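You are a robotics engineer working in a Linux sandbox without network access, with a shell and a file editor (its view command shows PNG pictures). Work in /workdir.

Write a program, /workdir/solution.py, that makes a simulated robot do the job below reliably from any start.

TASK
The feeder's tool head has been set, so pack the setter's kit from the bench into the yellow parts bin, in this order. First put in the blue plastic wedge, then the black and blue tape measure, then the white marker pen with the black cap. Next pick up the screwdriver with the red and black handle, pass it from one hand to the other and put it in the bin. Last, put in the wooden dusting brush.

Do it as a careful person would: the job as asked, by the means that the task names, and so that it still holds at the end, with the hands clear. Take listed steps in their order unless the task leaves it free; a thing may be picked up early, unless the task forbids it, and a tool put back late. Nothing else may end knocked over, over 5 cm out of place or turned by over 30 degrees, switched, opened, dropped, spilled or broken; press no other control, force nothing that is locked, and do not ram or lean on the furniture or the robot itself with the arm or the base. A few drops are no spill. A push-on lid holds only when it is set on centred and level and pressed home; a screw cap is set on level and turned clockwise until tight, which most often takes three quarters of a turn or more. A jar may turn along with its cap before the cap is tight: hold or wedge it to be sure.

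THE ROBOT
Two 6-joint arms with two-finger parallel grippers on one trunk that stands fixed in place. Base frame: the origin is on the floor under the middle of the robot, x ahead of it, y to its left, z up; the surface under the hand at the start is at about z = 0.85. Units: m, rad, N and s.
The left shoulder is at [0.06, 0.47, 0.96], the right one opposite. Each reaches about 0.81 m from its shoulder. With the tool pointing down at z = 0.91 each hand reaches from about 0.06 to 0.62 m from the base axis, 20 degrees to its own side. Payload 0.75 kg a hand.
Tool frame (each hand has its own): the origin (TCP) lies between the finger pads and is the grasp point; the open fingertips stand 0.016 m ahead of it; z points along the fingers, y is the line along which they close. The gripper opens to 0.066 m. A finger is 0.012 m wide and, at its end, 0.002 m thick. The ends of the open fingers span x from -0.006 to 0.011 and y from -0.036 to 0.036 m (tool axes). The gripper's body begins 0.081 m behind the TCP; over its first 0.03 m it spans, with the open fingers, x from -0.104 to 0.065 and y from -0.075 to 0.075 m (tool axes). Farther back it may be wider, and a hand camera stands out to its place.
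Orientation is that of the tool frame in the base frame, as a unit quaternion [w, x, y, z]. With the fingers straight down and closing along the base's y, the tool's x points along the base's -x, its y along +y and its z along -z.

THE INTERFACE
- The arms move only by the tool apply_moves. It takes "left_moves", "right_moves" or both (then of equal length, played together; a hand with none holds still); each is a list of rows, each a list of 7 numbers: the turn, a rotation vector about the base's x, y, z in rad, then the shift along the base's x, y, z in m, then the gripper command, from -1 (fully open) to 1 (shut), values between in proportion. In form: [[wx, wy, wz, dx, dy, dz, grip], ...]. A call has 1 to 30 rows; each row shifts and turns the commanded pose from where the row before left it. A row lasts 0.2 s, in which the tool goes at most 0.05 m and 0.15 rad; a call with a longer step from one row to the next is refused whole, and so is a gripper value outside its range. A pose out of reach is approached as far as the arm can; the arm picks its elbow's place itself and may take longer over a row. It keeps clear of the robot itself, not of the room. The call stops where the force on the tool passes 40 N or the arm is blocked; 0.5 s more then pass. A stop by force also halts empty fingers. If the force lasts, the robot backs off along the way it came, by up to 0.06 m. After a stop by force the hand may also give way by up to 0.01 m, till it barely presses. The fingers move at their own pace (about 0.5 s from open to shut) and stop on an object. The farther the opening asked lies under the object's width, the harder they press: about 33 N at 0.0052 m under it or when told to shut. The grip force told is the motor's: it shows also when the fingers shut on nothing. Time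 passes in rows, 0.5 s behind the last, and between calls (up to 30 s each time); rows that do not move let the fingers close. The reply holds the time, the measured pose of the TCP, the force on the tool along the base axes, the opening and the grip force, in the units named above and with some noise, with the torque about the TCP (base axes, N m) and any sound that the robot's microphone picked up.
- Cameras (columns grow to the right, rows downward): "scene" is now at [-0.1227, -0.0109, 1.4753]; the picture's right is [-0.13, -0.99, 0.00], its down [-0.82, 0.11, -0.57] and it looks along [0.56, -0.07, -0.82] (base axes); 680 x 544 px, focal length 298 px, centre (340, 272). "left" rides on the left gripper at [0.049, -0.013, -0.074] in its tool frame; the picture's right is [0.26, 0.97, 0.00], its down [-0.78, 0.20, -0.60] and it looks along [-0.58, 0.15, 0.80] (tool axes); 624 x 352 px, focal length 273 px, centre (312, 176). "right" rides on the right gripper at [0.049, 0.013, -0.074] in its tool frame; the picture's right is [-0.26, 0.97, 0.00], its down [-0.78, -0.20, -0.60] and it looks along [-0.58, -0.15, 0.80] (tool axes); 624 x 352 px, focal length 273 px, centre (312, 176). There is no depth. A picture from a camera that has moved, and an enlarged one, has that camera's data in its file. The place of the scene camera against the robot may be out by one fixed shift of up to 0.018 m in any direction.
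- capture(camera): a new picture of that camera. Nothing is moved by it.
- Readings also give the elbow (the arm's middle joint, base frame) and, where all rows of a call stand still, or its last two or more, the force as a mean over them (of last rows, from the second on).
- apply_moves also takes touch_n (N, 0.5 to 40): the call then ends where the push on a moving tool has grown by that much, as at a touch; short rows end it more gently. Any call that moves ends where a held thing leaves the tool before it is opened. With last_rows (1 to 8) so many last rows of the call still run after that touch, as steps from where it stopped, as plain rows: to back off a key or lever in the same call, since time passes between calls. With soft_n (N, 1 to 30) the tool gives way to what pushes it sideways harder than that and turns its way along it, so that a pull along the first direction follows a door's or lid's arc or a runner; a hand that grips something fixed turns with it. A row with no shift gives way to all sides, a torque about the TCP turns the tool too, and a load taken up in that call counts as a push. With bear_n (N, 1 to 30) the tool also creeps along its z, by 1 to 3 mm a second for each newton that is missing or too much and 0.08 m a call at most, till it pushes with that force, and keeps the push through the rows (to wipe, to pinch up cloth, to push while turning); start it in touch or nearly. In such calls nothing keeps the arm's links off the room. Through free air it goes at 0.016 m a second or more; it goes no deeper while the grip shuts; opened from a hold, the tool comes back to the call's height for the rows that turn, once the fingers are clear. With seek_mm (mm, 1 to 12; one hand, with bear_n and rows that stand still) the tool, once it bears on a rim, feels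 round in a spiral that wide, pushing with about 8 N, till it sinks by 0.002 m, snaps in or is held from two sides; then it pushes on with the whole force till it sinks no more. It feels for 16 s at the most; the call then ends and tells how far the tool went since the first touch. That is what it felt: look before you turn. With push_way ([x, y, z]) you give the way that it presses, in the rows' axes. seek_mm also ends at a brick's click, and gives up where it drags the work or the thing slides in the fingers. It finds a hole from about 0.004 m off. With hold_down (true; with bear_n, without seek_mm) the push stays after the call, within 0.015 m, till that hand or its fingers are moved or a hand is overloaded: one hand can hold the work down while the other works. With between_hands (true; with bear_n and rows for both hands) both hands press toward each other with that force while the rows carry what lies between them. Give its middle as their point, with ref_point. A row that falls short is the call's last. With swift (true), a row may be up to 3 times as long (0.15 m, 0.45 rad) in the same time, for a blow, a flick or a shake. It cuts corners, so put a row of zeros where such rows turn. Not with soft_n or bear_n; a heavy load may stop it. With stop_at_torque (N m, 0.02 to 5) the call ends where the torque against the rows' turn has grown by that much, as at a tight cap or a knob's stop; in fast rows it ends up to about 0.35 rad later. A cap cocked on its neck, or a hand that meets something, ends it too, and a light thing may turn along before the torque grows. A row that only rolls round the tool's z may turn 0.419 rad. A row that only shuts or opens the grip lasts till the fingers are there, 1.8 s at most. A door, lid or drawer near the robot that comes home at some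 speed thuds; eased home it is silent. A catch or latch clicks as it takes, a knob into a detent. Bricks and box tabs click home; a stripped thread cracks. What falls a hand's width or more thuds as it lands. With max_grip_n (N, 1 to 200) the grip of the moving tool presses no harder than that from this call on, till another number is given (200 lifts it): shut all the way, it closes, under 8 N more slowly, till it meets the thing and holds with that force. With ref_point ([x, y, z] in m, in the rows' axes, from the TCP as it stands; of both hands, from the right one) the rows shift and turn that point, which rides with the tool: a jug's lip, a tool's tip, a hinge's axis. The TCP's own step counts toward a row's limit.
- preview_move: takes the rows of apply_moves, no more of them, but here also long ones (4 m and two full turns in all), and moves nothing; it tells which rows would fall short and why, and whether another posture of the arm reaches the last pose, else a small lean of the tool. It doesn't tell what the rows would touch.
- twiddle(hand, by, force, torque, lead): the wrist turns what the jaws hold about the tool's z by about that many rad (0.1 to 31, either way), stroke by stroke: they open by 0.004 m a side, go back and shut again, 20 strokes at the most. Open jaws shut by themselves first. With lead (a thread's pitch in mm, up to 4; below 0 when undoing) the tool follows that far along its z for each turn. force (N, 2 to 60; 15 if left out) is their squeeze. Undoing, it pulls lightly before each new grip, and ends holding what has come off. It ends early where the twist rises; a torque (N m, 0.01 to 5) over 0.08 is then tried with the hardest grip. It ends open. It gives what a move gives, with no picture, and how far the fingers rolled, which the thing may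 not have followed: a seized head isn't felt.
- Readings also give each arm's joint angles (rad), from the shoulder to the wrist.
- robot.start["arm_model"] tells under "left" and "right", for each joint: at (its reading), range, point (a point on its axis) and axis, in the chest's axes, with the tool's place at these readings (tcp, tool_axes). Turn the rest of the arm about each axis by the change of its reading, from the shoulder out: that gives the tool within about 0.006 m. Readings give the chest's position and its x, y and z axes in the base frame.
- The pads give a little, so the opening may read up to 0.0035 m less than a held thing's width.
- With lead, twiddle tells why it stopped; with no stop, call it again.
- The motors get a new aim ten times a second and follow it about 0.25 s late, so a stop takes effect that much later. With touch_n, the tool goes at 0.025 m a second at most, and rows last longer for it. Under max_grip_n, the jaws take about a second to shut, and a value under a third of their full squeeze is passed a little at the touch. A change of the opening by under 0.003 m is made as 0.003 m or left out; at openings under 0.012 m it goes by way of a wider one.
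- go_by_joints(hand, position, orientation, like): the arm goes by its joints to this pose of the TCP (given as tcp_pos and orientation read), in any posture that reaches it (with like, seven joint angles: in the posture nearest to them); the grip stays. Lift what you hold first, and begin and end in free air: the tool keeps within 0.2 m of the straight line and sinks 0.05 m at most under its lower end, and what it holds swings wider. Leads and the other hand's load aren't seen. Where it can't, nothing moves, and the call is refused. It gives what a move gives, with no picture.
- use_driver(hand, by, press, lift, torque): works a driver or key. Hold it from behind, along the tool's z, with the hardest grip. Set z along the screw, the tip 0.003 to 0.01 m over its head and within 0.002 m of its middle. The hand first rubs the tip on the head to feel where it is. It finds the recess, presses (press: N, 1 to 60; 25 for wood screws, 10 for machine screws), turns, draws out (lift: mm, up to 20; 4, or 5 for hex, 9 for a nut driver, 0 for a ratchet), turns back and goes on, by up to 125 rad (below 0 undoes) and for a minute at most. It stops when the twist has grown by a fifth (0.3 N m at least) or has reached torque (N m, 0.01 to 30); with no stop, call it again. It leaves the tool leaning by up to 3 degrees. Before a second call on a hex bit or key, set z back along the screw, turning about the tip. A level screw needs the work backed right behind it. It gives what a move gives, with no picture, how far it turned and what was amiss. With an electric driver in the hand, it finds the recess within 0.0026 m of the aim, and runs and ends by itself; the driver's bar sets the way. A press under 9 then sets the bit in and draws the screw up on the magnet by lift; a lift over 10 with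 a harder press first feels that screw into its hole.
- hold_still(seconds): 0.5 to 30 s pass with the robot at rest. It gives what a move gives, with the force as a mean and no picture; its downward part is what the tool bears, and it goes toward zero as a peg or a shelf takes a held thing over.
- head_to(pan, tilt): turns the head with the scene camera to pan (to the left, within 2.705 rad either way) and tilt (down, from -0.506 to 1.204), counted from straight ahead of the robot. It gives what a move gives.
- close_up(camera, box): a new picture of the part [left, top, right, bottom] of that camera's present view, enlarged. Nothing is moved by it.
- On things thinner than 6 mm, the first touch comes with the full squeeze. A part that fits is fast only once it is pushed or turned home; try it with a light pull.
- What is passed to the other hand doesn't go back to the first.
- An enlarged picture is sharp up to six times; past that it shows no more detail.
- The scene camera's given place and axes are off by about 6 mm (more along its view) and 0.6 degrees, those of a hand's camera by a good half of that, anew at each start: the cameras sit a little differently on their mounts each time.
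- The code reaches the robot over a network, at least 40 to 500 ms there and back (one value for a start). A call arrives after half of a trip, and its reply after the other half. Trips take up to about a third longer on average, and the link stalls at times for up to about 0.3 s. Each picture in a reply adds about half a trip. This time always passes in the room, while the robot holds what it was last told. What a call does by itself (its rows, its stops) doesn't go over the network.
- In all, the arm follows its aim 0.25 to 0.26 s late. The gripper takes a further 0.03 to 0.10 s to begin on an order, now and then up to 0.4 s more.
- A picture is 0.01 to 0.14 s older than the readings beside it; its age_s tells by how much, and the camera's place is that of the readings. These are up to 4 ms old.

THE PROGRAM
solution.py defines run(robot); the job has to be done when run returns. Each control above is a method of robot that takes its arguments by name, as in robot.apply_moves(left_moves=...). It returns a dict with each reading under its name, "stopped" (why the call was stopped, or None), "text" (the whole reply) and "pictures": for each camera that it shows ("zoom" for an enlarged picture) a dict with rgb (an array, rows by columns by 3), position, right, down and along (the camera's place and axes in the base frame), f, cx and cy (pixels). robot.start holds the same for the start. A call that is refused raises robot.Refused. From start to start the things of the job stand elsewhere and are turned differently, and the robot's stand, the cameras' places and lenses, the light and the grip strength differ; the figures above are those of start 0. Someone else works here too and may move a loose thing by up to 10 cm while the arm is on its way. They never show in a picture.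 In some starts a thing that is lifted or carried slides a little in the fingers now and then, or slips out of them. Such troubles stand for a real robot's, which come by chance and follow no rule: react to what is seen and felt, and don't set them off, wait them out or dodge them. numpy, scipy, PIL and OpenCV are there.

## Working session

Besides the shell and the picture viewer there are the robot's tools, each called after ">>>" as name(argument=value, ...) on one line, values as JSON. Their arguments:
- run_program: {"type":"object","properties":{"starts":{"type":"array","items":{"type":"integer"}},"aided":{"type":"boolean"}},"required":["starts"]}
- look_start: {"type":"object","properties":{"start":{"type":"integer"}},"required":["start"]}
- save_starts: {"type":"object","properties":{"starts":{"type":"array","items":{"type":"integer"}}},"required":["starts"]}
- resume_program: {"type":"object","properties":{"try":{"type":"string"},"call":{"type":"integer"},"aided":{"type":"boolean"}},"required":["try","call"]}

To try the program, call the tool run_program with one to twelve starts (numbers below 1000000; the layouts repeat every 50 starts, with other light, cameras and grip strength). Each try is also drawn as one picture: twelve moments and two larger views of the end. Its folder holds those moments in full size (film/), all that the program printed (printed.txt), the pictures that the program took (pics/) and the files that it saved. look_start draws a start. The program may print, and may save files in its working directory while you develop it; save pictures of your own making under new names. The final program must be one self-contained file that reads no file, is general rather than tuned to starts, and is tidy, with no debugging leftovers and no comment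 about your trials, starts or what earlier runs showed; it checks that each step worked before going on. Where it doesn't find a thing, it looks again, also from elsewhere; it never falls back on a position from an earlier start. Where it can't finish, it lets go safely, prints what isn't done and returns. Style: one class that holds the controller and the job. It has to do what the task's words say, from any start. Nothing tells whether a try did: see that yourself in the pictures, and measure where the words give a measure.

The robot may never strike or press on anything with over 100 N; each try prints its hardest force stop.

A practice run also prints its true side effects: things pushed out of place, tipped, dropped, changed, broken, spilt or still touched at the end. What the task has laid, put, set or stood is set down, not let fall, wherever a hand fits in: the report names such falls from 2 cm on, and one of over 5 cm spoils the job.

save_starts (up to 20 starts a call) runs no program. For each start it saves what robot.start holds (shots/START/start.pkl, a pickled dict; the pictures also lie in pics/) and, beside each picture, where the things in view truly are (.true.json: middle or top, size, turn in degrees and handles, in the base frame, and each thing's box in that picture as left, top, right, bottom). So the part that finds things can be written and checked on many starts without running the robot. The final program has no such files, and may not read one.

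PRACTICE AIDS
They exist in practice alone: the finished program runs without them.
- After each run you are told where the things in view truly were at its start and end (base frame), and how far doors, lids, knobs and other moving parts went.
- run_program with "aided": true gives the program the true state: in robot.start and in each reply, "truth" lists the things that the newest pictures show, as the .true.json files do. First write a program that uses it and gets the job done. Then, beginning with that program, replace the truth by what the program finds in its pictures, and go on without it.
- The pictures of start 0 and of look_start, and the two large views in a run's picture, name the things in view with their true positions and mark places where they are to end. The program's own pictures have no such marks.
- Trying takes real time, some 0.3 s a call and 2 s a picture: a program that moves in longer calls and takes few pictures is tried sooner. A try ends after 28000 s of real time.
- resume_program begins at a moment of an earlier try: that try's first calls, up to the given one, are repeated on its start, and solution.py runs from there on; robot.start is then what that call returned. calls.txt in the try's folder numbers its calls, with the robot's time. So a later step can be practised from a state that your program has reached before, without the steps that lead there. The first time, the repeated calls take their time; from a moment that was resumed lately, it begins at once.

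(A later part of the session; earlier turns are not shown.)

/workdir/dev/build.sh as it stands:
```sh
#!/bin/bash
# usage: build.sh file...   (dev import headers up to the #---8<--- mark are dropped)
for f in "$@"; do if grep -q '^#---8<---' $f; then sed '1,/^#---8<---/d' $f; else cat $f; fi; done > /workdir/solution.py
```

```bash
cd /workdir; ls; ls dev; wc -l dev/p*.py; cat dev/mk.sh; cat dev/p1_geom.py dev/p2_model.py
```

```text
dev
pics
runs
shots
solution.py
start0
tmp
a7.py
build.sh
common.py
data.py
dbg.py
debug.py
e1.py
e2.py
e3.py
e4.py
e5.py
e6.py
e7.py
e8.py
e9.py
fitfinger.py
fitshape.py
lg.sh
lib0.py
mk.sh
mont.py
old_vision.py
p1_geom.py
p2_model.py
p3_vision.py
p4_arm.py
p5_plan.py
p6_job.py
shapes.json
shapes_p.py
sv.py
t_opt.py
t_plan.py
t_search.py
t_show.py
t_white.py
  108 dev/p1_geom.py
   94 dev/p2_model.py
  262 dev/p3_vision.py
   91 dev/p4_arm.py
  136 dev/p5_plan.py
  647 dev/p6_job.py
 1338 total
#!/bin/bash
cd /workdir/dev; ./build.sh p1_geom.py p2_model.py p3_vision.py p4_arm.py p5_plan.py p6_job.py "$@"; cd ..; python3 -c "import solution"; rm -rf __pycache__
import itertools
from types import SimpleNamespace as Record

import cv2
import numpy as np
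from scipy.spatial import ConvexHull, cKDTree
from scipy.spatial.transform import Rotation

# ---------------------------------------------------------------- geometry
# Poses are 4 x 4 matrices in the base frame; most helpers also take stacks of them.

BENCH = 0.85
UP = np.array([0.0, 0.0, 1.0])


def pose(shift=(0, 0, 0), turn=(0, 0, 0)):
    """The pose with this origin and this rotation vector."""
    shift, turn = np.broadcast_arrays(np.asarray(shift, float), np.asarray(turn, float))
    T = np.zeros(shift.shape[:-1] + (4, 4))
    T[..., :3, :3] = Rotation.from_rotvec(turn.reshape(-1, 3).copy()).as_matrix().reshape(shift.shape + (3,))
    T[..., :3, 3] = shift
    T[..., 3, 3] = 1
    return T


def about(axis, angle):
    """A turn about the x (0), y (1) or z (2) axis."""
    T = np.zeros(np.shape(angle) + (4, 4))
    i, j = (axis + 1) % 3, (axis + 2) % 3
    T[..., axis, axis] = T[..., 3, 3] = 1
    T[..., i, i] = T[..., j, j] = np.cos(angle)
    T[..., j, i], T[..., i, j] = np.sin(angle), -np.sin(angle)
    return T


def inverse(T):
    return np.linalg.inv(T)


def apply(T, points):
    return np.asarray(points, float) @ np.swapaxes(T[..., :3, :3], -1, -2) + T[..., None, :3, 3]


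def shifted(T, shift):
    """T moved along the base axes."""
    return pose(shift) @ T


def turn_between(A, B):
    """The rotation vector, in base axes, that turns A into B."""
    return Rotation.from_matrix(B[..., :3, :3] @ np.swapaxes(A[..., :3, :3], -1, -2)).as_rotvec()


def distance(A, B):
    return np.linalg.norm((A - B)[..., :3, 3], axis=-1)


def angle_between(A, B):
    return np.linalg.norm(turn_between(A, B), axis=-1)


def heading(T):
    return np.arctan2(T[1, 0], T[0, 0])


def unit(v):
    return v / np.maximum(np.linalg.norm(v, axis=-1, keepdims=True), 1e-12)


def block(xs, ys, zs):
    return np.array(list(itertools.product(xs, ys, zs)), float)


def lathe(*profile):
    """Points of a body of revolution about x, from (x, radius) pairs."""
    a = np.linspace(0, 2 * np.pi, 20, endpoint=False)
    return np.array([(x, r * np.cos(t), r * np.sin(t)) for x, r in profile for t in a])


def rounded(xs, ys, zs, r):
    """Points of a block whose edges are rounded by r."""
    core = block(*[(lo + r, hi - r) for lo, hi in (xs, ys, zs)])
    ball = unit(np.array([d for d in itertools.product((-1, 0, 1), repeat=3) if any(d)], float))
    middle = core.mean(0)
    return np.array([c + r * d for c in core for d in ball if np.all(d * (c - middle) >= 0)])


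def pivot(T, turn):
    """T turned about its own origin by a rotation vector in base axes."""
    turned = pose(turn=turn) @ T
    turned[..., :3, 3] = T[..., :3, 3]
    return turned


def corners(parts):
    return np.vstack([points for _, points in parts])


def cloud(parts, count):
    """So many points, spread evenly over the corners and edges of a shape."""
    share = np.linspace(0, 1, 25)[:, None, None, None]
    faces = np.vstack([points[ConvexHull(points).simplices] for _, points in parts])
    pool = np.unique(np.round(faces + share * (np.roll(faces, 1, 1) - faces), 4).reshape(-1, 3), axis=0)
    chosen, room = [], np.linalg.norm(pool - pool.mean(0), axis=1)
    for _ in range(count):
        chosen.append(pool[room.argmax()])
        room = np.minimum(room, np.linalg.norm(pool - chosen[-1], axis=1))
    return np.array(chosen)
from p1_geom import *
#---8<---


# ---------------------------------------------------------------- shapes
# A shape is a list of convex parts, each (colour, corner points), about the middle of the thing.

def prism(profile, half_width):
    """An outline in x and z, drawn out along y."""
    return np.array([(x, y, z) for x, z in profile for y in (-half_width, half_width)])


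def disc(radius, start=0.0, end=2 * np.pi):
    return [(radius * np.cos(a), radius * np.sin(a)) for a in np.linspace(start, end, 17)]


def bin_shape():
    """The bin: x across, y from its low front to its back; the walls lean out a little."""
    full, low = (-0.0625, 0.0618), (-0.0625, 0.0066)
    across, front, back = (-0.0716, 0.0716), (-0.1166, -0.1136), (0.1139, 0.1169)
    parts = [block(across, back, full), block(across, front, low), block(across, (0.106, 0.1169), (0.042, 0.051)),
             block(across, (-0.1166, 0.1169), (-0.0625, -0.0585))]
    for side in (-1, 1):
        parts.append(np.vstack([block([side * 0.0746], (-0.1136, 0.1139), full),
                                block([side * 0.0716], (-0.1166, 0.1169), full)]))
        parts.append(block((side * 0.0635, side * 0.0716), front, full))
    for points in parts:
        points[:, :2] *= 1 - 0.2 * (0.0618 - points[:, 2:])
    return [("yellow", points) for points in parts]


def finger_shape(gap, whole=False):
    """The two fingers in the tool frame: their pointed halves, or with the bulging roots as well."""
    parts = [np.vstack([block((-0.0018, 0.0081), (0.0004, 0.0024), [0.016]),
                        block((-0.0211, 0.0198), (0.0055, 0.0255), [-0.04])])]
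    if whole:
        parts.append(np.vstack([block((-0.022, 0.022), (0.005, 0.026), (-0.04, -0.066)),
                                block((-0.029, 0.028), (0.005, 0.029), (-0.047, -0.058))]))
    return [("dark", (points + [0, gap / 2, 0]) * [1, side, 1]) for points in parts for side in (-1, 1)]


# The rest of the hand in the tool frame: slide rail, motor, the two camera heads with their arms, wrist.
HAND_BODY = [("dark", block(*sides)) for sides in (
    ((-0.02, 0.02), (-0.075, 0.075), (-0.107, -0.073)), ((-0.06, 0.025), (-0.02, 0.02), (-0.135, -0.1)),
    ((0.04, 0.065), (-0.025, 0.025), (-0.093, -0.068)), ((-0.104, -0.06), (-0.022, 0.022), (-0.135, -0.081)),
    ((-0.03, 0.03), (-0.03, 0.03), (-0.23, -0.135)))]

SHAPES = {
    "bin": bin_shape(),
    "wedge": [("blue", prism([(-0.07, -0.011), (-0.07, -0.0097), (0.042, 0.0107), (0.07, 0.0107), (0.07, -0.011)],
                             0.0188))],
    "tape": [("case", np.vstack([prism(disc(0.0342 - r, 0, np.pi) + [(r - 0.036, r - 0.0335), (0.037 - r, r - 0.0335)],
                                       0.012 + r) for r in (0, 0.003)])),
             ("case", prism(disc(0.0235), 0.0168)),
             ("case", prism([(0.0165, 0.0305), (0.021, 0.0322), (0.0295, 0.0238), (0.028, 0.019)], 0.0058))],
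    "marker": [("dark", lathe((0.0188, 0.0096), (0.0637, 0.0096), (0.0668, 0.008))),
               ("white", lathe((-0.061, 0.0085), (0.0188, 0.0085))),
               ("dark", lathe((-0.068, 0.0078), (-0.067, 0.0087), (-0.061, 0.0087)))],
    "screwdriver": [("red", lathe((-0.1015, 0.007), (-0.0995, 0.0125), (-0.094, 0.0167), (-0.0855, 0.017))),
                    ("dark", lathe((-0.0855, 0.017), (-0.045, 0.0172), (-0.0244, 0.0128))),
                    ("red", lathe((-0.0244, 0.0128), (-0.008, 0.0136), (-0.0035, 0.0122))),
                    ("steel", lathe((-0.0035, 0.003), (0.087, 0.003))),
                    ("dark", lathe((0.087, 0.003), (0.097, 0.003), (0.102, 0.001)))],
    "brush": [("wood", rounded((-0.065, 0.065), (-0.018, 0.018), (0.0057, 0.023), 0.0055)),
              ("dark", block((-0.0605, 0.0605), (-0.0158, 0.0158), (-0.023, 0.0057)))],
}


# How each thing is held, in its own frame: the span of x and the z at which it may be gripped, the x at which it
# balances, how much a grip away from there counts against it, and the turns about x at which it can lie.
HOLDS = {
    "wedge": Record(span=(0.02, 0.056), level=0.0, balance=0.018, droop=2.5, rests=(0, 90, 180, 270)),
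    "tape": Record(span=(-0.003, 0.003), level=0.002, balance=0.0, droop=100, rests=(0, 90, 270)),
    "marker": Record(span=(-0.045, 0.045), level=0.0, balance=0.0, droop=3, rests=(0,)),
    "screwdriver": Record(span=(-0.068, -0.014), level=0.0, balance=-0.035, droop=6, rests=(0,)),
    "brush": Record(span=(-0.04, 0.04), level=0.009, balance=0.0, droop=6, rests=(0, 90, 180, 270)),
}
CLOUDS = {name: cloud(parts, 110) for name, parts in SHAPES.items()}
FINGER_CLOUD, BODY_CLOUD = cloud(finger_shape(0.02, whole=True)[::2], 70), cloud(HAND_BODY, 260)


def hand_cloud(gap):
    finger = FINGER_CLOUD - [0, gap / 2 - 0.01, 0]
    return np.vstack([finger, finger * [1, -1, 1], BODY_CLOUD])


def resting_poses(name):
    """The ways in which a thing can lie on the bench at the origin, the usual one first."""
    poses = []
    for degrees in HOLDS[name].rests if name in HOLDS else (0,):
        slope = {("screwdriver", 0): 0.056, ("wedge", 180): -0.18}.get((name, degrees), 0.0)
        T = about(1, slope) @ about(0, np.radians(degrees))
        poses.append(shifted(T, UP * (BENCH - apply(T, corners(SHAPES[name]))[:, 2].min())))
    return poses
```

```bash
cd /workdir; cat dev/p3_vision.py
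```

```text
from p2_model import *
#---8<---


# ---------------------------------------------------------------- pictures

TILE = 0.16


def camera_pose(picture):
    axes = np.stack([picture[key] for key in ("right", "down", "along")], 1)
    return pose(picture["position"], Rotation.from_matrix(axes).as_rotvec())


def make_view(picture):
    """A picture with its camera, a soft mask for each colour of the kit, and masks for what is out of sight."""
    rgb = cv2.GaussianBlur(np.asarray(picture["rgb"], np.float32), (0, 0), 0.7)
    return Record(camera=camera_pose(picture), f=picture["f"], centre=np.array([picture["cx"], picture["cy"]]) - 0.5,
                  rgb=rgb, colours=colour_masks(rgb, bench_colour(rgb)),
                  blind=np.zeros(rgb.shape[:2], np.uint8), hidden=np.zeros(rgb.shape[:2], np.uint8))


def bench_colour(rgb):
    """The colour of the grey bench top, which serves as the picture's white."""
    pixels = rgb[::4, ::4].reshape(-1, 3) + 1
    level = pixels.mean(1)
    grey = (np.ptp(pixels, axis=1) < 0.3 * pixels.max(1)) & (level > 0.55 * np.percentile(level, 90))
    if grey.mean() < 0.02:
        return np.full(3, max(np.percentile(pixels.max(1), 90), 60.0))
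    white = np.median(pixels[grey], axis=0)
    unclipped = grey & (pixels.max(1) < 250)
    if unclipped.mean() > 0.02:
        white = white.mean() * np.median(pixels[unclipped] / level[unclipped, None], axis=0)
    return white


def ramp(x, start, end):
    return np.clip((x - start) / (end - start), 0, 1)


def colour_masks(rgb, white):
    r, g, b = np.moveaxis((rgb + 6) / (white + 6), -1, 0).astype(np.float32)
    warm, sunny, level = np.log(r / g), np.log(g / b), np.maximum(np.maximum(r, g), b)
    lit = ramp(level, 0.15, 0.28)
    masks = {
        "blue": ramp(-warm - sunny, 0.5, 0.8) * lit,
        "yellow": ramp(sunny - warm, 0.3, 0.5) * ramp(warm, -0.15, -0.05) * lit,
        "wood": ramp(warm, 0.08, 0.17) * ramp(warm, 0.6, 0.45) * ramp(sunny, 0.12, 0.22)
        * ramp(sunny - warm, 0.45, 0.28) * lit,
        "red": ramp(warm, 0.35, 0.6) * ramp(sunny - warm, 0.0, -0.2) * lit,
    }
    plain = ramp(np.abs(warm) + np.abs(sunny), 0.5, 0.3)
    masks["dark"] = ramp(level, 0.68, 0.45) * np.maximum(plain, 1 - lit)
    masks["bluish"] = ramp(-warm - sunny, 0.15, 0.35) * lit
    masks["case"] = np.maximum(ramp(level, 0.68, 0.45) * ramp(sunny, 0.5, 0.3) * ramp(warm, 0.5, 0.3),
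                               np.maximum(1 - lit, cv2.morphologyEx(masks["bluish"], cv2.MORPH_CLOSE, np.ones((19, 19)))))
    masks["white"] = ramp(level, 0.55, 0.8) * plain
    masks["steel"] = plain
    return masks


def project(view, points):
    local = apply(inverse(view.camera), points)
    return view.centre + view.f * local[..., :2] / np.maximum(local[..., 2:], 0.005)


def before_lens(view, T, points):
    """The corners of a convex part at the pose T, cut off where it reaches behind the camera."""
    depth = apply(inverse(view.camera) @ T, points)[:, 2] - 0.01
    front, back = depth > 0, depth <= 0
    share = (depth[front, None] / (depth[front, None] - depth[back]))[..., None]
    return np.vstack([points[front], (points[front, None] * (1 - share) + points[back] * share).reshape(-1, 3)])


def sample(image, pixels, outside=0):
    """The image's values at these (column, row) places; pixels is a grid of them."""
    return cv2.remap(image, pixels.astype(np.float32), None, cv2.INTER_LINEAR, borderValue=outside)


def paint(mask, pixels, value=1):
    """Fills the convex hull of these pixels."""
    hull = cv2.convexHull(np.round(np.clip(pixels, -8000, 8000) * 8).astype(np.int32))
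    cv2.fillConvexPoly(mask, hull, value, shift=3)


def inside(polygon, pixels):
    """Which pixels lie in the convex polygon, whose corners are in OpenCV's order."""
    side = np.roll(polygon, -1, 0) - polygon
    offset = pixels[:, None] - polygon
    return np.all(side[:, 0] * offset[..., 1] - side[:, 1] * offset[..., 0] >= 0, axis=1)


def outline(view, parts, T):
    """The visible outline of each part: (colour, points in the thing's frame, pixels, outward normals)."""
    hulls = []
    for colour, vertices in parts:
        vertices = before_lens(view, T, vertices)
        if len(vertices) > 3:
            pixels = project(view, apply(T, vertices))
            order = cv2.convexHull(pixels.astype(np.float32), returnPoints=False)[:, 0]
            depth = np.linalg.norm(apply(T, vertices).mean(0) - view.camera[:3, 3])
            hulls.append((colour, vertices[order], pixels[order], depth))
    height, width = view.hidden.shape
    for colour, vertices, polygon, depth in hulls:
        if colour in ("white", "steel") or len(vertices) < 3:
            continue
        side = np.roll(polygon, -1, 0) - polygon
        length = np.linalg.norm(side, axis=1)
        ends = np.cumsum(length)
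        along = np.linspace(0, ends[-1], int(np.clip(ends[-1] / 5, 12, 1500)), endpoint=False)
        edge = np.searchsorted(ends, along, side="right")
        share = 1 - (ends[edge] - along) / np.maximum(length[edge], 1e-9)
        far = apply(inverse(view.camera) @ T, vertices)[:, 2]
        share = share * far[edge] / (share * far[edge] + (1 - share) * np.roll(far, -1)[edge])
        points = vertices[edge] + share[:, None] * (np.roll(vertices, -1, 0) - vertices)[edge]
        pixels = project(view, apply(T, points))
        normals = unit(side[edge, ::-1] * [1, -1])
        seen = np.all((pixels > 3) & (pixels < [width - 4, height - 4]), axis=1)
        for other_colour, _, other, other_depth in hulls:
            if other is not polygon and (other_colour == colour or other_depth < depth):
                seen &= ~inside(other, pixels + 2 * normals)
        if seen.any():
            yield colour, points[seen], pixels[seen], normals[seen]


def find_edges(view, colour, pixels, normals, reach):
    """Looks along each normal for where the colour ends: (offset in pixels, found, open to view)."""
    half = 4
    steps = np.arange(-reach - half, reach + half + 1)
    line = pixels[:, None] + steps[:, None] * normals[:, None]
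    blocked = sample(view.hidden, line, 1) > 0
    total = np.cumsum(np.pad(sample(view.colours[colour], line), ((0, 0), (1, 0))), axis=1)
    k = np.arange(half, len(steps) - half)
    drop = (total[:, k] - total[:, k - half] - total[:, k + half + 1] + total[:, k + 1]) / half
    shut = np.cumsum(np.pad(blocked, ((0, 0), (1, 0))), axis=1)
    free = shut[:, k + half + 1] == shut[:, k - half]
    best = np.argmax(drop * free * (1 - 0.4 * np.abs(steps[k]) / reach), axis=1)
    rows = np.arange(len(pixels))
    found = (drop * free)[rows, best] > 0.3
    # The edge itself lies where the picture changes fastest.
    fine = steps[k][best][:, None] + np.arange(-3, 3.1, 0.5)
    profile = sample(view.rgb, pixels[:, None] + fine[..., None] * normals[:, None])
    slope = np.einsum("nkc,nc->nk", np.diff(profile, axis=1), unit(profile[:, -1] - profile[:, 0]))
    weight = np.maximum(slope - 0.5 * slope.max(1, keepdims=True), 0) + 1e-9
    return (weight * (fine[:, :-1] + 0.25)).sum(1) / weight.sum(1), found, free[:, reach]


def fit(view, parts, guess, spread, reaches, frame=None):
    """Lays a shape's outline on the picture's edges, by a shift and a turn about the frame.

    spread is the standard deviation expected of these six numbers; reaches tells how many pixels far the edges are
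    sought, round by round. Returns the pose, the share of the visible outline that matched, and what the edges
    alone say of the six numbers (reading, with its covariance).
    """
    frame = pose(guess[:3, 3]) if frame is None else frame
    spread, x = np.asarray(spread, float), np.zeros(6)
    grain = max(1.0, 0.0005 * view.f / np.linalg.norm(guess[:3, 3] - view.camera[:3, 3]))

    def placed(x):
        return frame @ pose((x * spread)[..., :3], (x * spread)[..., 3:]) @ inverse(frame) @ guess

    for reach in reaches:
        marks = [(points, pixels, normals, *find_edges(view, colour, pixels, normals, reach))
                 for colour, points, pixels, normals in outline(view, parts, placed(x))]
        if sum(mark[4].sum() for mark in marks) < 8:
            return Record(guess=guess, pose=guess, matched=0.0)
        points, pixels, normals, offset, found, free = (np.concatenate(column) for column in zip(*marks))
        moved = project(view, apply(placed(x + 1e-3 * np.eye(6)), points[found])) - pixels[found]
        jacobian, error, step = (moved * normals[found]).sum(-1).T / 1e-3, -offset[found], np.zeros(6)
        for scale in (reach, reach / 2, reach / 3, reach / 4):
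            weight = 1 / (1 + ((error + jacobian @ step) / max(scale, grain)) ** 2) ** 2 / (2 * grain + reach / 4) ** 2
            information = jacobian.T @ (weight[:, None] * jacobian) + np.eye(6)
            step = -np.linalg.solve(information, jacobian.T @ (weight * error) + x)
        x = x + step
    matched = (np.abs(error + jacobian @ step) < 2.2 * grain).sum() / (free | found).sum()
    doubt = np.linalg.inv(information - 0.99 * np.eye(6))
    return Record(guess=guess, pose=placed(x), matched=matched, reading=spread * (doubt @ information @ x),
                  covariance=doubt * np.outer(spread, spread))


def draw_shape(parts, T, eye, to_pixels, size):
    """For each colour of a shape, the mask of where it shows from this eye point."""
    colours, canvas = sorted({colour for colour, _ in parts}), np.zeros(size, np.uint8)
    placed = [(colour, apply(T, points)) for colour, points in parts]
    for colour, points in sorted(placed, key=lambda part: -np.linalg.norm(part[1].mean(0) - eye)):
        paint(canvas, to_pixels(points), 1 + colours.index(colour))
    return {colour: (canvas == 1 + index).astype(np.uint8) for index, colour in enumerate(colours)}


def judge(view, name, sighting):
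    """Adds to a sighting how much of the thing is open to view, and how well that part agrees with the picture."""
    height, width = view.hidden.shape
    parts = [(colour, before_lens(view, sighting.pose, points)) for colour, points in SHAPES[name]]
    masks = draw_shape([part for part in parts if len(part[1])], sighting.pose, view.camera[:3, 3],
                       lambda points: project(view, points), (height, width))
    areas = [(view.colours[colour][(mask > 0) & (view.hidden == 0)], colour) for colour, mask in masks.items()]
    fills = [values.mean() for values, colour in areas if len(values) > 30 and colour != "steel"]
    if "case" in masks and fills:
        area = (masks["case"] > 0) & (view.hidden == 0)
        fills += [15 * view.colours["bluish"][area].mean(), 1.5 * view.colours["dark"][area].mean()]
    sighting.shown = (sample(view.hidden, project(view, apply(sighting.pose, CLOUDS[name]))[None], 1) == 0).mean()
    sighting.quality = sighting.matched * ramp(min(fills, default=0.0), 0.1, 0.5)
    return sighting


def likely_poses(view, name, rest, places):
    """Slides drawings of a thing over the picture, laid flat on the bench, in tiles around these places.

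    Returns (score, pose) for the best spot of each tile and heading.
    """
    parts, eye, level = SHAPES[name], view.camera[:3, 3], rest[2, 3]
    cell = 0.006 if name == "bin" else 0.003
    half, slack = 40, round(TILE / 2 / cell) + 2
    steps = cell * np.arange(-half - slack, half + slack + 1)
    results = []
    for place in places:
        middle = np.array([place[0], place[1], level])
        pixels = project(view, middle + np.stack(np.meshgrid(steps, steps, [0.0]), -1)[:, :, 0])
        visible = sample(view.hidden, pixels, 1) == 0
        evidence = {colour: (sample(view.colours[colour], pixels) - 0.5) * visible for colour, _ in parts}
        if (evidence[parts[0][0]][half // 2:-half // 2, half // 2:-half // 2] > 0).sum() < 8:
            continue

        def to_cells(points):
            flat = eye + (points - eye) * (eye[2] - level) / np.maximum(eye[2] - points[:, 2:], 0.01)
            return (flat - middle)[:, :2] / cell + half

        for yaw in np.radians(np.arange(0, 360, 10)):
            T = pose([place[0], place[1], 0], yaw * UP) @ rest
            score = best = 0.0
            for colour, mask in draw_shape(parts, T, eye, to_cells, (2 * half + 1,) * 2).items():
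                if colour != "steel":
                    around = mask if colour == "white" else cv2.dilate(mask, np.ones((7, 7), np.uint8))
                    kernel = (2.0 * mask - around).astype(np.float32) * (0.3 if colour == "white" else 1)
                    score = score + cv2.matchTemplate(evidence[colour], kernel, cv2.TM_CCORR)
                    best += np.abs(kernel).sum() / 2
            _, top, _, spot = cv2.minMaxLoc(score)
            results.append((top / best, shifted(T, [(spot[0] - slack) * cell, (spot[1] - slack) * cell, 0])))
    return results


def sight(view, name, guess, spread):
    """Fits a thing near a guessed pose and judges the fit."""
    pixels_per_metre = view.f / np.linalg.norm(guess[:3, 3] - view.camera[:3, 3])
    reaches = np.geomspace(np.clip(pixels_per_metre * 0.012, 8, 30), np.clip(pixels_per_metre * 0.002, 4, 7), 6)
    return judge(view, name, fit(view, SHAPES[name], guess, spread, reaches.round().astype(int)))


def search(view, name, rests, places, spread):
    """The best sighting of a thing that lies in one of these ways near one of these places, or None."""
    candidates = sorted((c for rest in rests for c in likely_poses(view, name, rest, places)), key=lambda c: -c[0])
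    tried, best = [], None
    for score, T in candidates:
        if len(tried) == 8 or score < max(0.2, 0.6 * candidates[0][0]):
            break
        if all(distance(T, other) > 0.02 or angle_between(T, other) > 0.4 for other in tried):
            tried.append(T)
            sighting = sight(view, name, T, spread)
            sighting.merit = sighting.quality + score
            if best is None or sighting.merit > best.merit:
                best = sighting
    return best
```

```bash
cd /workdir; cat dev/p4_arm.py dev/p5_plan.py
```

```text
from p2_model import *
#---8<---


# ---------------------------------------------------------------- arms
# Joints: waist, shoulder, elbow, forearm roll, wrist pitch, wrist roll (counted as for the right arm).

SHOULDER = {"left": np.array([0.06, 0.47, 0.96]), "right": np.array([0.06, -0.47, 0.96])}
UPPER_ARM, FOREARM, HAND_LENGTH = np.array([0.06, 0.0, 0.3]), 0.3, 0.2
EASY_REACH, FULL_REACH = 0.572, 0.589       # from shoulder to wrist; a nearly straight arm is hard to steer
JOINT_LOW = np.array([-1.9, -1.2, 0.55, -2.6, 0.3, -2.85])
JOINT_HIGH = np.array([1.9, 1.15, 2.75, 2.6, 2.1, 2.85])


def forward(hand, joints):
    """The tool's pose at these joint angles."""
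    waist, shoulder, elbow, twist, pitch, roll = np.moveaxis(joints, -1, 0)
    return (pose(SHOULDER[hand]) @ about(2, waist) @ about(1, shoulder) @ pose(UPPER_ARM) @ about(1, elbow)
            @ pose(FOREARM * UP) @ about(2, twist) @ about(1, pitch) @ about(2, roll) @ pose(HAND_LENGTH * UP))


def joints_for(hand, T):
    """The joint angles, elbow up, for a pose of the tool; out of reach the elbow comes out straight."""
    wrist = T[..., :3, 3] - HAND_LENGTH * T[..., :3, 2] - SHOULDER[hand]
    upper, crook = np.linalg.norm(UPPER_ARM), np.arctan2(UPPER_ARM[0], UPPER_ARM[2])
    bend = np.arccos(np.clip(((wrist ** 2).sum(-1) - upper ** 2 - FOREARM ** 2) / (2 * upper * FOREARM), -1, 1))
    waist = np.arctan2(wrist[..., 1], wrist[..., 0])
    shoulder = (np.arctan2(np.hypot(wrist[..., 0], wrist[..., 1]), wrist[..., 2]) - crook
                - np.arctan2(FOREARM * np.sin(bend), upper + FOREARM * np.cos(bend)))
    R = np.swapaxes(about(2, waist) @ about(1, shoulder + bend + crook), -1, -2) @ T
    return np.stack([waist, shoulder, bend + crook, np.arctan2(R[..., 1, 2], R[..., 0, 2]),
                     np.arccos(np.clip(R[..., 2, 2], -1, 1)), np.arctan2(R[..., 2, 1], -R[..., 2, 0])], -1)


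def arm_solids(hand, joints, gap):
    """Generous convex bodies, as points in the base frame, that cover an arm and its hand."""
    T = forward(hand, joints)
    elbow = apply(pose(SHOULDER[hand]) @ about(2, joints[0]) @ about(1, joints[1]), [UPPER_ARM])[0]
    wrist = T[:3, 3] - HAND_LENGTH * T[:3, 2]
    cube = block(*[(-1, 1)] * 3)
    links = [np.vstack([end + 0.042 * cube for end in ends]) for ends in ((SHOULDER[hand], elbow), (elbow, wrist))]
    parts = [apply(T, points) for _, points in HAND_BODY + finger_shape(gap, whole=True)]
    return links + [(points[:, None] + 0.005 * cube).reshape(-1, 3) for points in parts]


def joint_room(hand, T):
    """How far, in rad, the joints stay inside their comfortable range; below zero the pose is out of reach."""
    joints = joints_for(hand, T)
    return np.minimum(joints - JOINT_LOW, JOINT_HIGH - joints).min(-1)


def lead(hand, joints, way):
    """By how much the command has to lead the joints against weight and friction; way runs from -1 to 1."""
    lever = np.linalg.norm((forward(hand, joints)[..., :3, 3] - SHOULDER[hand])[..., :2], axis=-1, keepdims=True)
    sag = np.array([0, -0.006, -0.003, 0, 0, 0]) + lever * [0, -0.038, -0.004, 0, 0, 0]
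    friction = np.array([0.003, 0.003, 0.007, 0.004, 0.006, 0.004]) + lever * [0, 0.036, 0.008, 0, 0, 0]
    return sag + friction * way


def stretch(hand, T):
    """The distance from the shoulder to the wrist."""
    return np.linalg.norm(T[..., :3, 3] - HAND_LENGTH * T[..., :3, 2] - SHOULDER[hand], axis=-1)


def within_reach(hand, T, reach=EASY_REACH):
    """T, leaned about the TCP just so far that the wrist comes within reach."""
    to_shoulder = SHOULDER[hand] - T[..., :3, 3]
    span = np.linalg.norm(to_shoulder, axis=-1, keepdims=True)
    allowed = np.arccos(np.clip((span ** 2 + HAND_LENGTH ** 2 - reach ** 2) / (2 * span * HAND_LENGTH), -1, 1))
    present = np.arccos(np.clip((-T[..., :3, 2] * to_shoulder / span).sum(-1, keepdims=True), -1, 1))
    return pivot(T, unit(np.cross(to_shoulder, T[..., :3, 2])) * np.maximum(present - allowed, 0))


def line(hand, start, end, step):
    """Poses along the straight way from start to end, without the start."""
    share = np.linspace(0, 1, 2 + int(distance(start, end) / step))[1:, None]
    poses = shifted(pivot(start, share * turn_between(start, end)), share * (end - start)[:3, 3])
    reach = (1 - share) * stretch(hand, start) + share * stretch(hand, end)
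    return within_reach(hand, poses, np.clip(reach, 0.53, FULL_REACH))


def paced(hand, joints):
    """Poses, one for each row of a move, along the way through these joint angles."""
    def resampled(joints, marks, at):
        return np.stack([np.interp(at, marks, column) for column in joints.T], 1)

    fine = resampled(joints, np.arange(len(joints)), np.linspace(0, len(joints) - 1, 12 * len(joints)))
    poses = forward(hand, fine)
    rows = np.maximum(distance(poses[:-1], poses[1:]) / 0.035, angle_between(poses[:-1], poses[1:]) / 0.12)
    rows = np.concatenate([[0], np.cumsum(rows + 1e-9)])
    return forward(hand, resampled(fine, rows, np.linspace(0, rows[-1], int(rows[-1]) + 2)))
from p3_vision import *
from p4_arm import *
#---8<---


# ---------------------------------------------------------------- planning
# Costs are in metres of height that a thing is let go above its resting place; other drawbacks are weighed alike.

GRID, GRID_ORIGIN, GRID_SIZE = 0.002, np.array([-0.1, -0.9]), (900, 600)
CLUTTER = np.where(GRID_ORIGIN[0] + GRID * np.arange(GRID_SIZE[1]) > 0.6, BENCH + 0.05, BENCH).astype(np.float32)
DOWN = about(1, np.pi)
FULL_GAP, PINCH = 0.066, 0.008              # the widest opening, and how far ahead of the TCP things are gripped
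BIN_FLOOR, BIN_RIM, BIN_INSIDE = BENCH + 0.004, BENCH + 0.125, np.array([0.07, 0.111])
PLACE_RANGES = [(-0.05, 0.05), (-0.095, 0.095), (-3.3, 3.3), (-0.9, 0.9), (-1.0, 1.0)]


def relief(things, margin):
    """A height map of the bench with these (name, pose) things on it, each widened by the margin."""
    heights = np.full(GRID_SIZE, BENCH, np.float32)
    for points in sorted((apply(T, p) for name, T in things for _, p in SHAPES[name]), key=lambda p: p[:, 2].max()):
        paint(heights, (points[:, :2] - GRID_ORIGIN) / GRID, float(points[:, 2].max()))
    size = 2 * round(margin / GRID) + 1
    return cv2.dilate(heights, cv2.getStructuringElement(cv2.MORPH_ELLIPSE, (size, size)))


def headroom(heights, T, points):
    """How far the points, at the poses T, could sink before they touch the height map."""
    world = T[..., :3, :].astype(np.float32) @ np.vstack([points.T, np.ones(len(points))]).astype(np.float32)
    column, row = (np.clip((world[..., i, :] - float(GRID_ORIGIN[i])) / GRID + 0.5, 0, GRID_SIZE[1 - i] - 1)
                   .astype(np.int32) for i in (0, 1))
    return (world[..., 2, :] - heights[row, column]).min(-1)


def minimise(cost, ranges, rng, count=400, rounds=100):
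    """Differential evolution among neighbours; cost takes an array for each parameter. Returns the best, and its cost."""
    low, high = np.transpose(ranges)

    def costs_of(trials):
        return cost(*(low + trials * (high - low)).T)

    trials = rng.random((30 * count, len(low)))
    trials = trials[np.argsort(costs_of(trials))[:count]]
    costs, each = costs_of(trials), np.arange(count)
    for _ in range(rounds):
        near = cKDTree(trials).query(trials, k=25)[1]
        leader, one, other = (trials[near[each, k]] for k in (costs[near].argmin(1), *rng.integers(0, 25, (2, count))))
        step = rng.uniform(0.3, 0.9, (count, 1)) * (leader - trials + one - other) + rng.normal(0, 0.004, trials.shape)
        children = np.clip(trials + step * (rng.random(trials.shape) < 0.8), 0, 1)
        new_costs = costs_of(children)
        trials, costs = np.where((new_costs < costs)[:, None], children, trials), np.minimum(new_costs, costs)
    return low + trials[costs.argmin()] * (high - low), float(costs.min())


def strain(hand, T):
    """A penalty for poses that the arm can't take, and a little one for those that it can only just take."""
    beyond = np.maximum(stretch(hand, T)[..., None] - [EASY_REACH, FULL_REACH], 0)
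    return beyond @ [0.25, 10] + np.maximum(-joint_room(hand, T), 0)


def strain_from_above(hand, T):
    """A penalty for poses that the arm can't take, or can't come down to."""
    return strain(hand, T) + strain(hand, within_reach(hand, shifted(T, 0.12 * UP)))


def gripping(point, pitch, flip):
    """The tool's pose that holds this point between the fingertips, from above and closing along y."""
    return pose(point) @ about(1, pitch) @ about(2, np.pi * (flip > 0)) @ DOWN @ pose(-PINCH * UP)


def grasp_poses(name, P, along, pitch, roll, flip):
    """Grasps of a thing that lies at P: the tool's poses, and the thing's pose in the tool once it is gripped."""
    point = apply(P, np.multiply.outer(along, [1, 0, 0]) + HOLDS[name].level * UP)
    point[:, 2] = np.maximum(point[:, 2], BENCH + 0.0025 + 0.008 * (np.cos(pitch) + np.abs(np.sin(pitch))))
    level, hand = pose(point) @ about(2, heading(P)), gripping(np.zeros(3), pitch, flip)
    return level @ about(0, roll) @ hand, inverse(level @ hand) @ P


def handle_hold(along, pitch, flip):
    """A round thing's pose in the tool when it is gripped in the air at this place on its axis."""
    return inverse(gripping(np.multiply.outer(along, [1, 0, 0]) - 0.003 * UP, pitch, flip))


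def pinched(hold):
    """Where on its x axis a held thing is gripped."""
    return apply(inverse(hold), [PINCH * UP])[..., 0, 0]


def width_between_fingers(name, hold):
    """The width of a thing where it is gripped; hold is its pose in the tool frame."""
    points = apply(hold, CLOUDS[name])
    return float(np.ptp(points[np.argsort(np.hypot(points[:, 0], points[:, 2] - PINCH))[:30], 1]))


def hold_cost(name, along, pitch):
    """How unsteady a hold is."""
    return HOLDS[name].droop * (along - HOLDS[name].balance) ** 2 + 0.012 * pitch ** 2


def grasp_cost(hand, bench, G, roll):
    """How awkward these grasps are among the things on the bench."""
    clash = np.maximum(-0.002 - headroom(bench.heights, G, hand_cloud(bench.gap)), 0)
    clash += np.maximum(0.015 - headroom(bench.cluttered, G, BODY_CLOUD), 0)
    return 0.03 * np.abs(roll) + 0.1 * roll ** 2 + 10 * clash + strain_from_above(hand, G)


def placing(hand, name, hold, pit, x, y, yaw, slope, roll):
    """Lowers a held thing into the bin as far as it and the hand go: the tool's poses, and their costs.

    The last five parameters give the thing's place and attitude in the bin's frame; with no roll the fingers close
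    along a level line.
    """
    side = hold[..., 1, :3] * np.sign(-hold[..., :1, 0])
    attitude = about(1, slope) @ about(0, roll - np.arctan2(side[..., 2], side[..., 1]))
    inner = pose(np.stack([x, y, 0 * x], -1)) @ about(2, yaw) @ attitude
    P = pit.pose @ inner
    T = P @ inverse(hold)
    under_thing = headroom(pit.heights, P, CLOUDS[name])
    sink = np.minimum(under_thing, headroom(pit.heights, T, hand_cloud(pit.gap)) - 0.001)
    T = shifted(T, -np.multiply.outer(sink, UP))
    outside = np.abs(apply(inner, CLOUDS[name][:24])[..., :2]).max(-2) - BIN_INSIDE + 0.003
    fall = P[..., 2, 3] - sink - pit.lowest
    cost = fall + 0.2 * (under_thing - sink) + 0.004 * slope ** 2 + 0.004 * roll ** 2
    cost += pit.aside * (0.15 - np.abs(x) - np.abs(y)) + pit.lengthwise * np.abs(np.cos(yaw))
    return T, cost + 5 * np.maximum(outside, 0).sum(-1) + strain_from_above(hand, T), fall


def backed(T, by):
    """T drawn back along the fingers."""
    return T @ pose(-by * UP)


def room_between_hands(giver_hold, taker_hold, rolls):
    """For each roll of the taker about the held thing's axis, how close the two hands come during the pass."""
    giver = cKDTree(apply(inverse(giver_hold), np.vstack([hand_cloud(0.03), hand_cloud(FULL_GAP)])))
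    points = np.vstack([hand_cloud(0.03)] + [hand_cloud(FULL_GAP) - back * UP for back in (0, 0.015, 0.03, 0.06)])
    return np.array([giver.query(apply(about(0, roll) @ inverse(taker_hold), points))[0].min() for roll in rolls])
```

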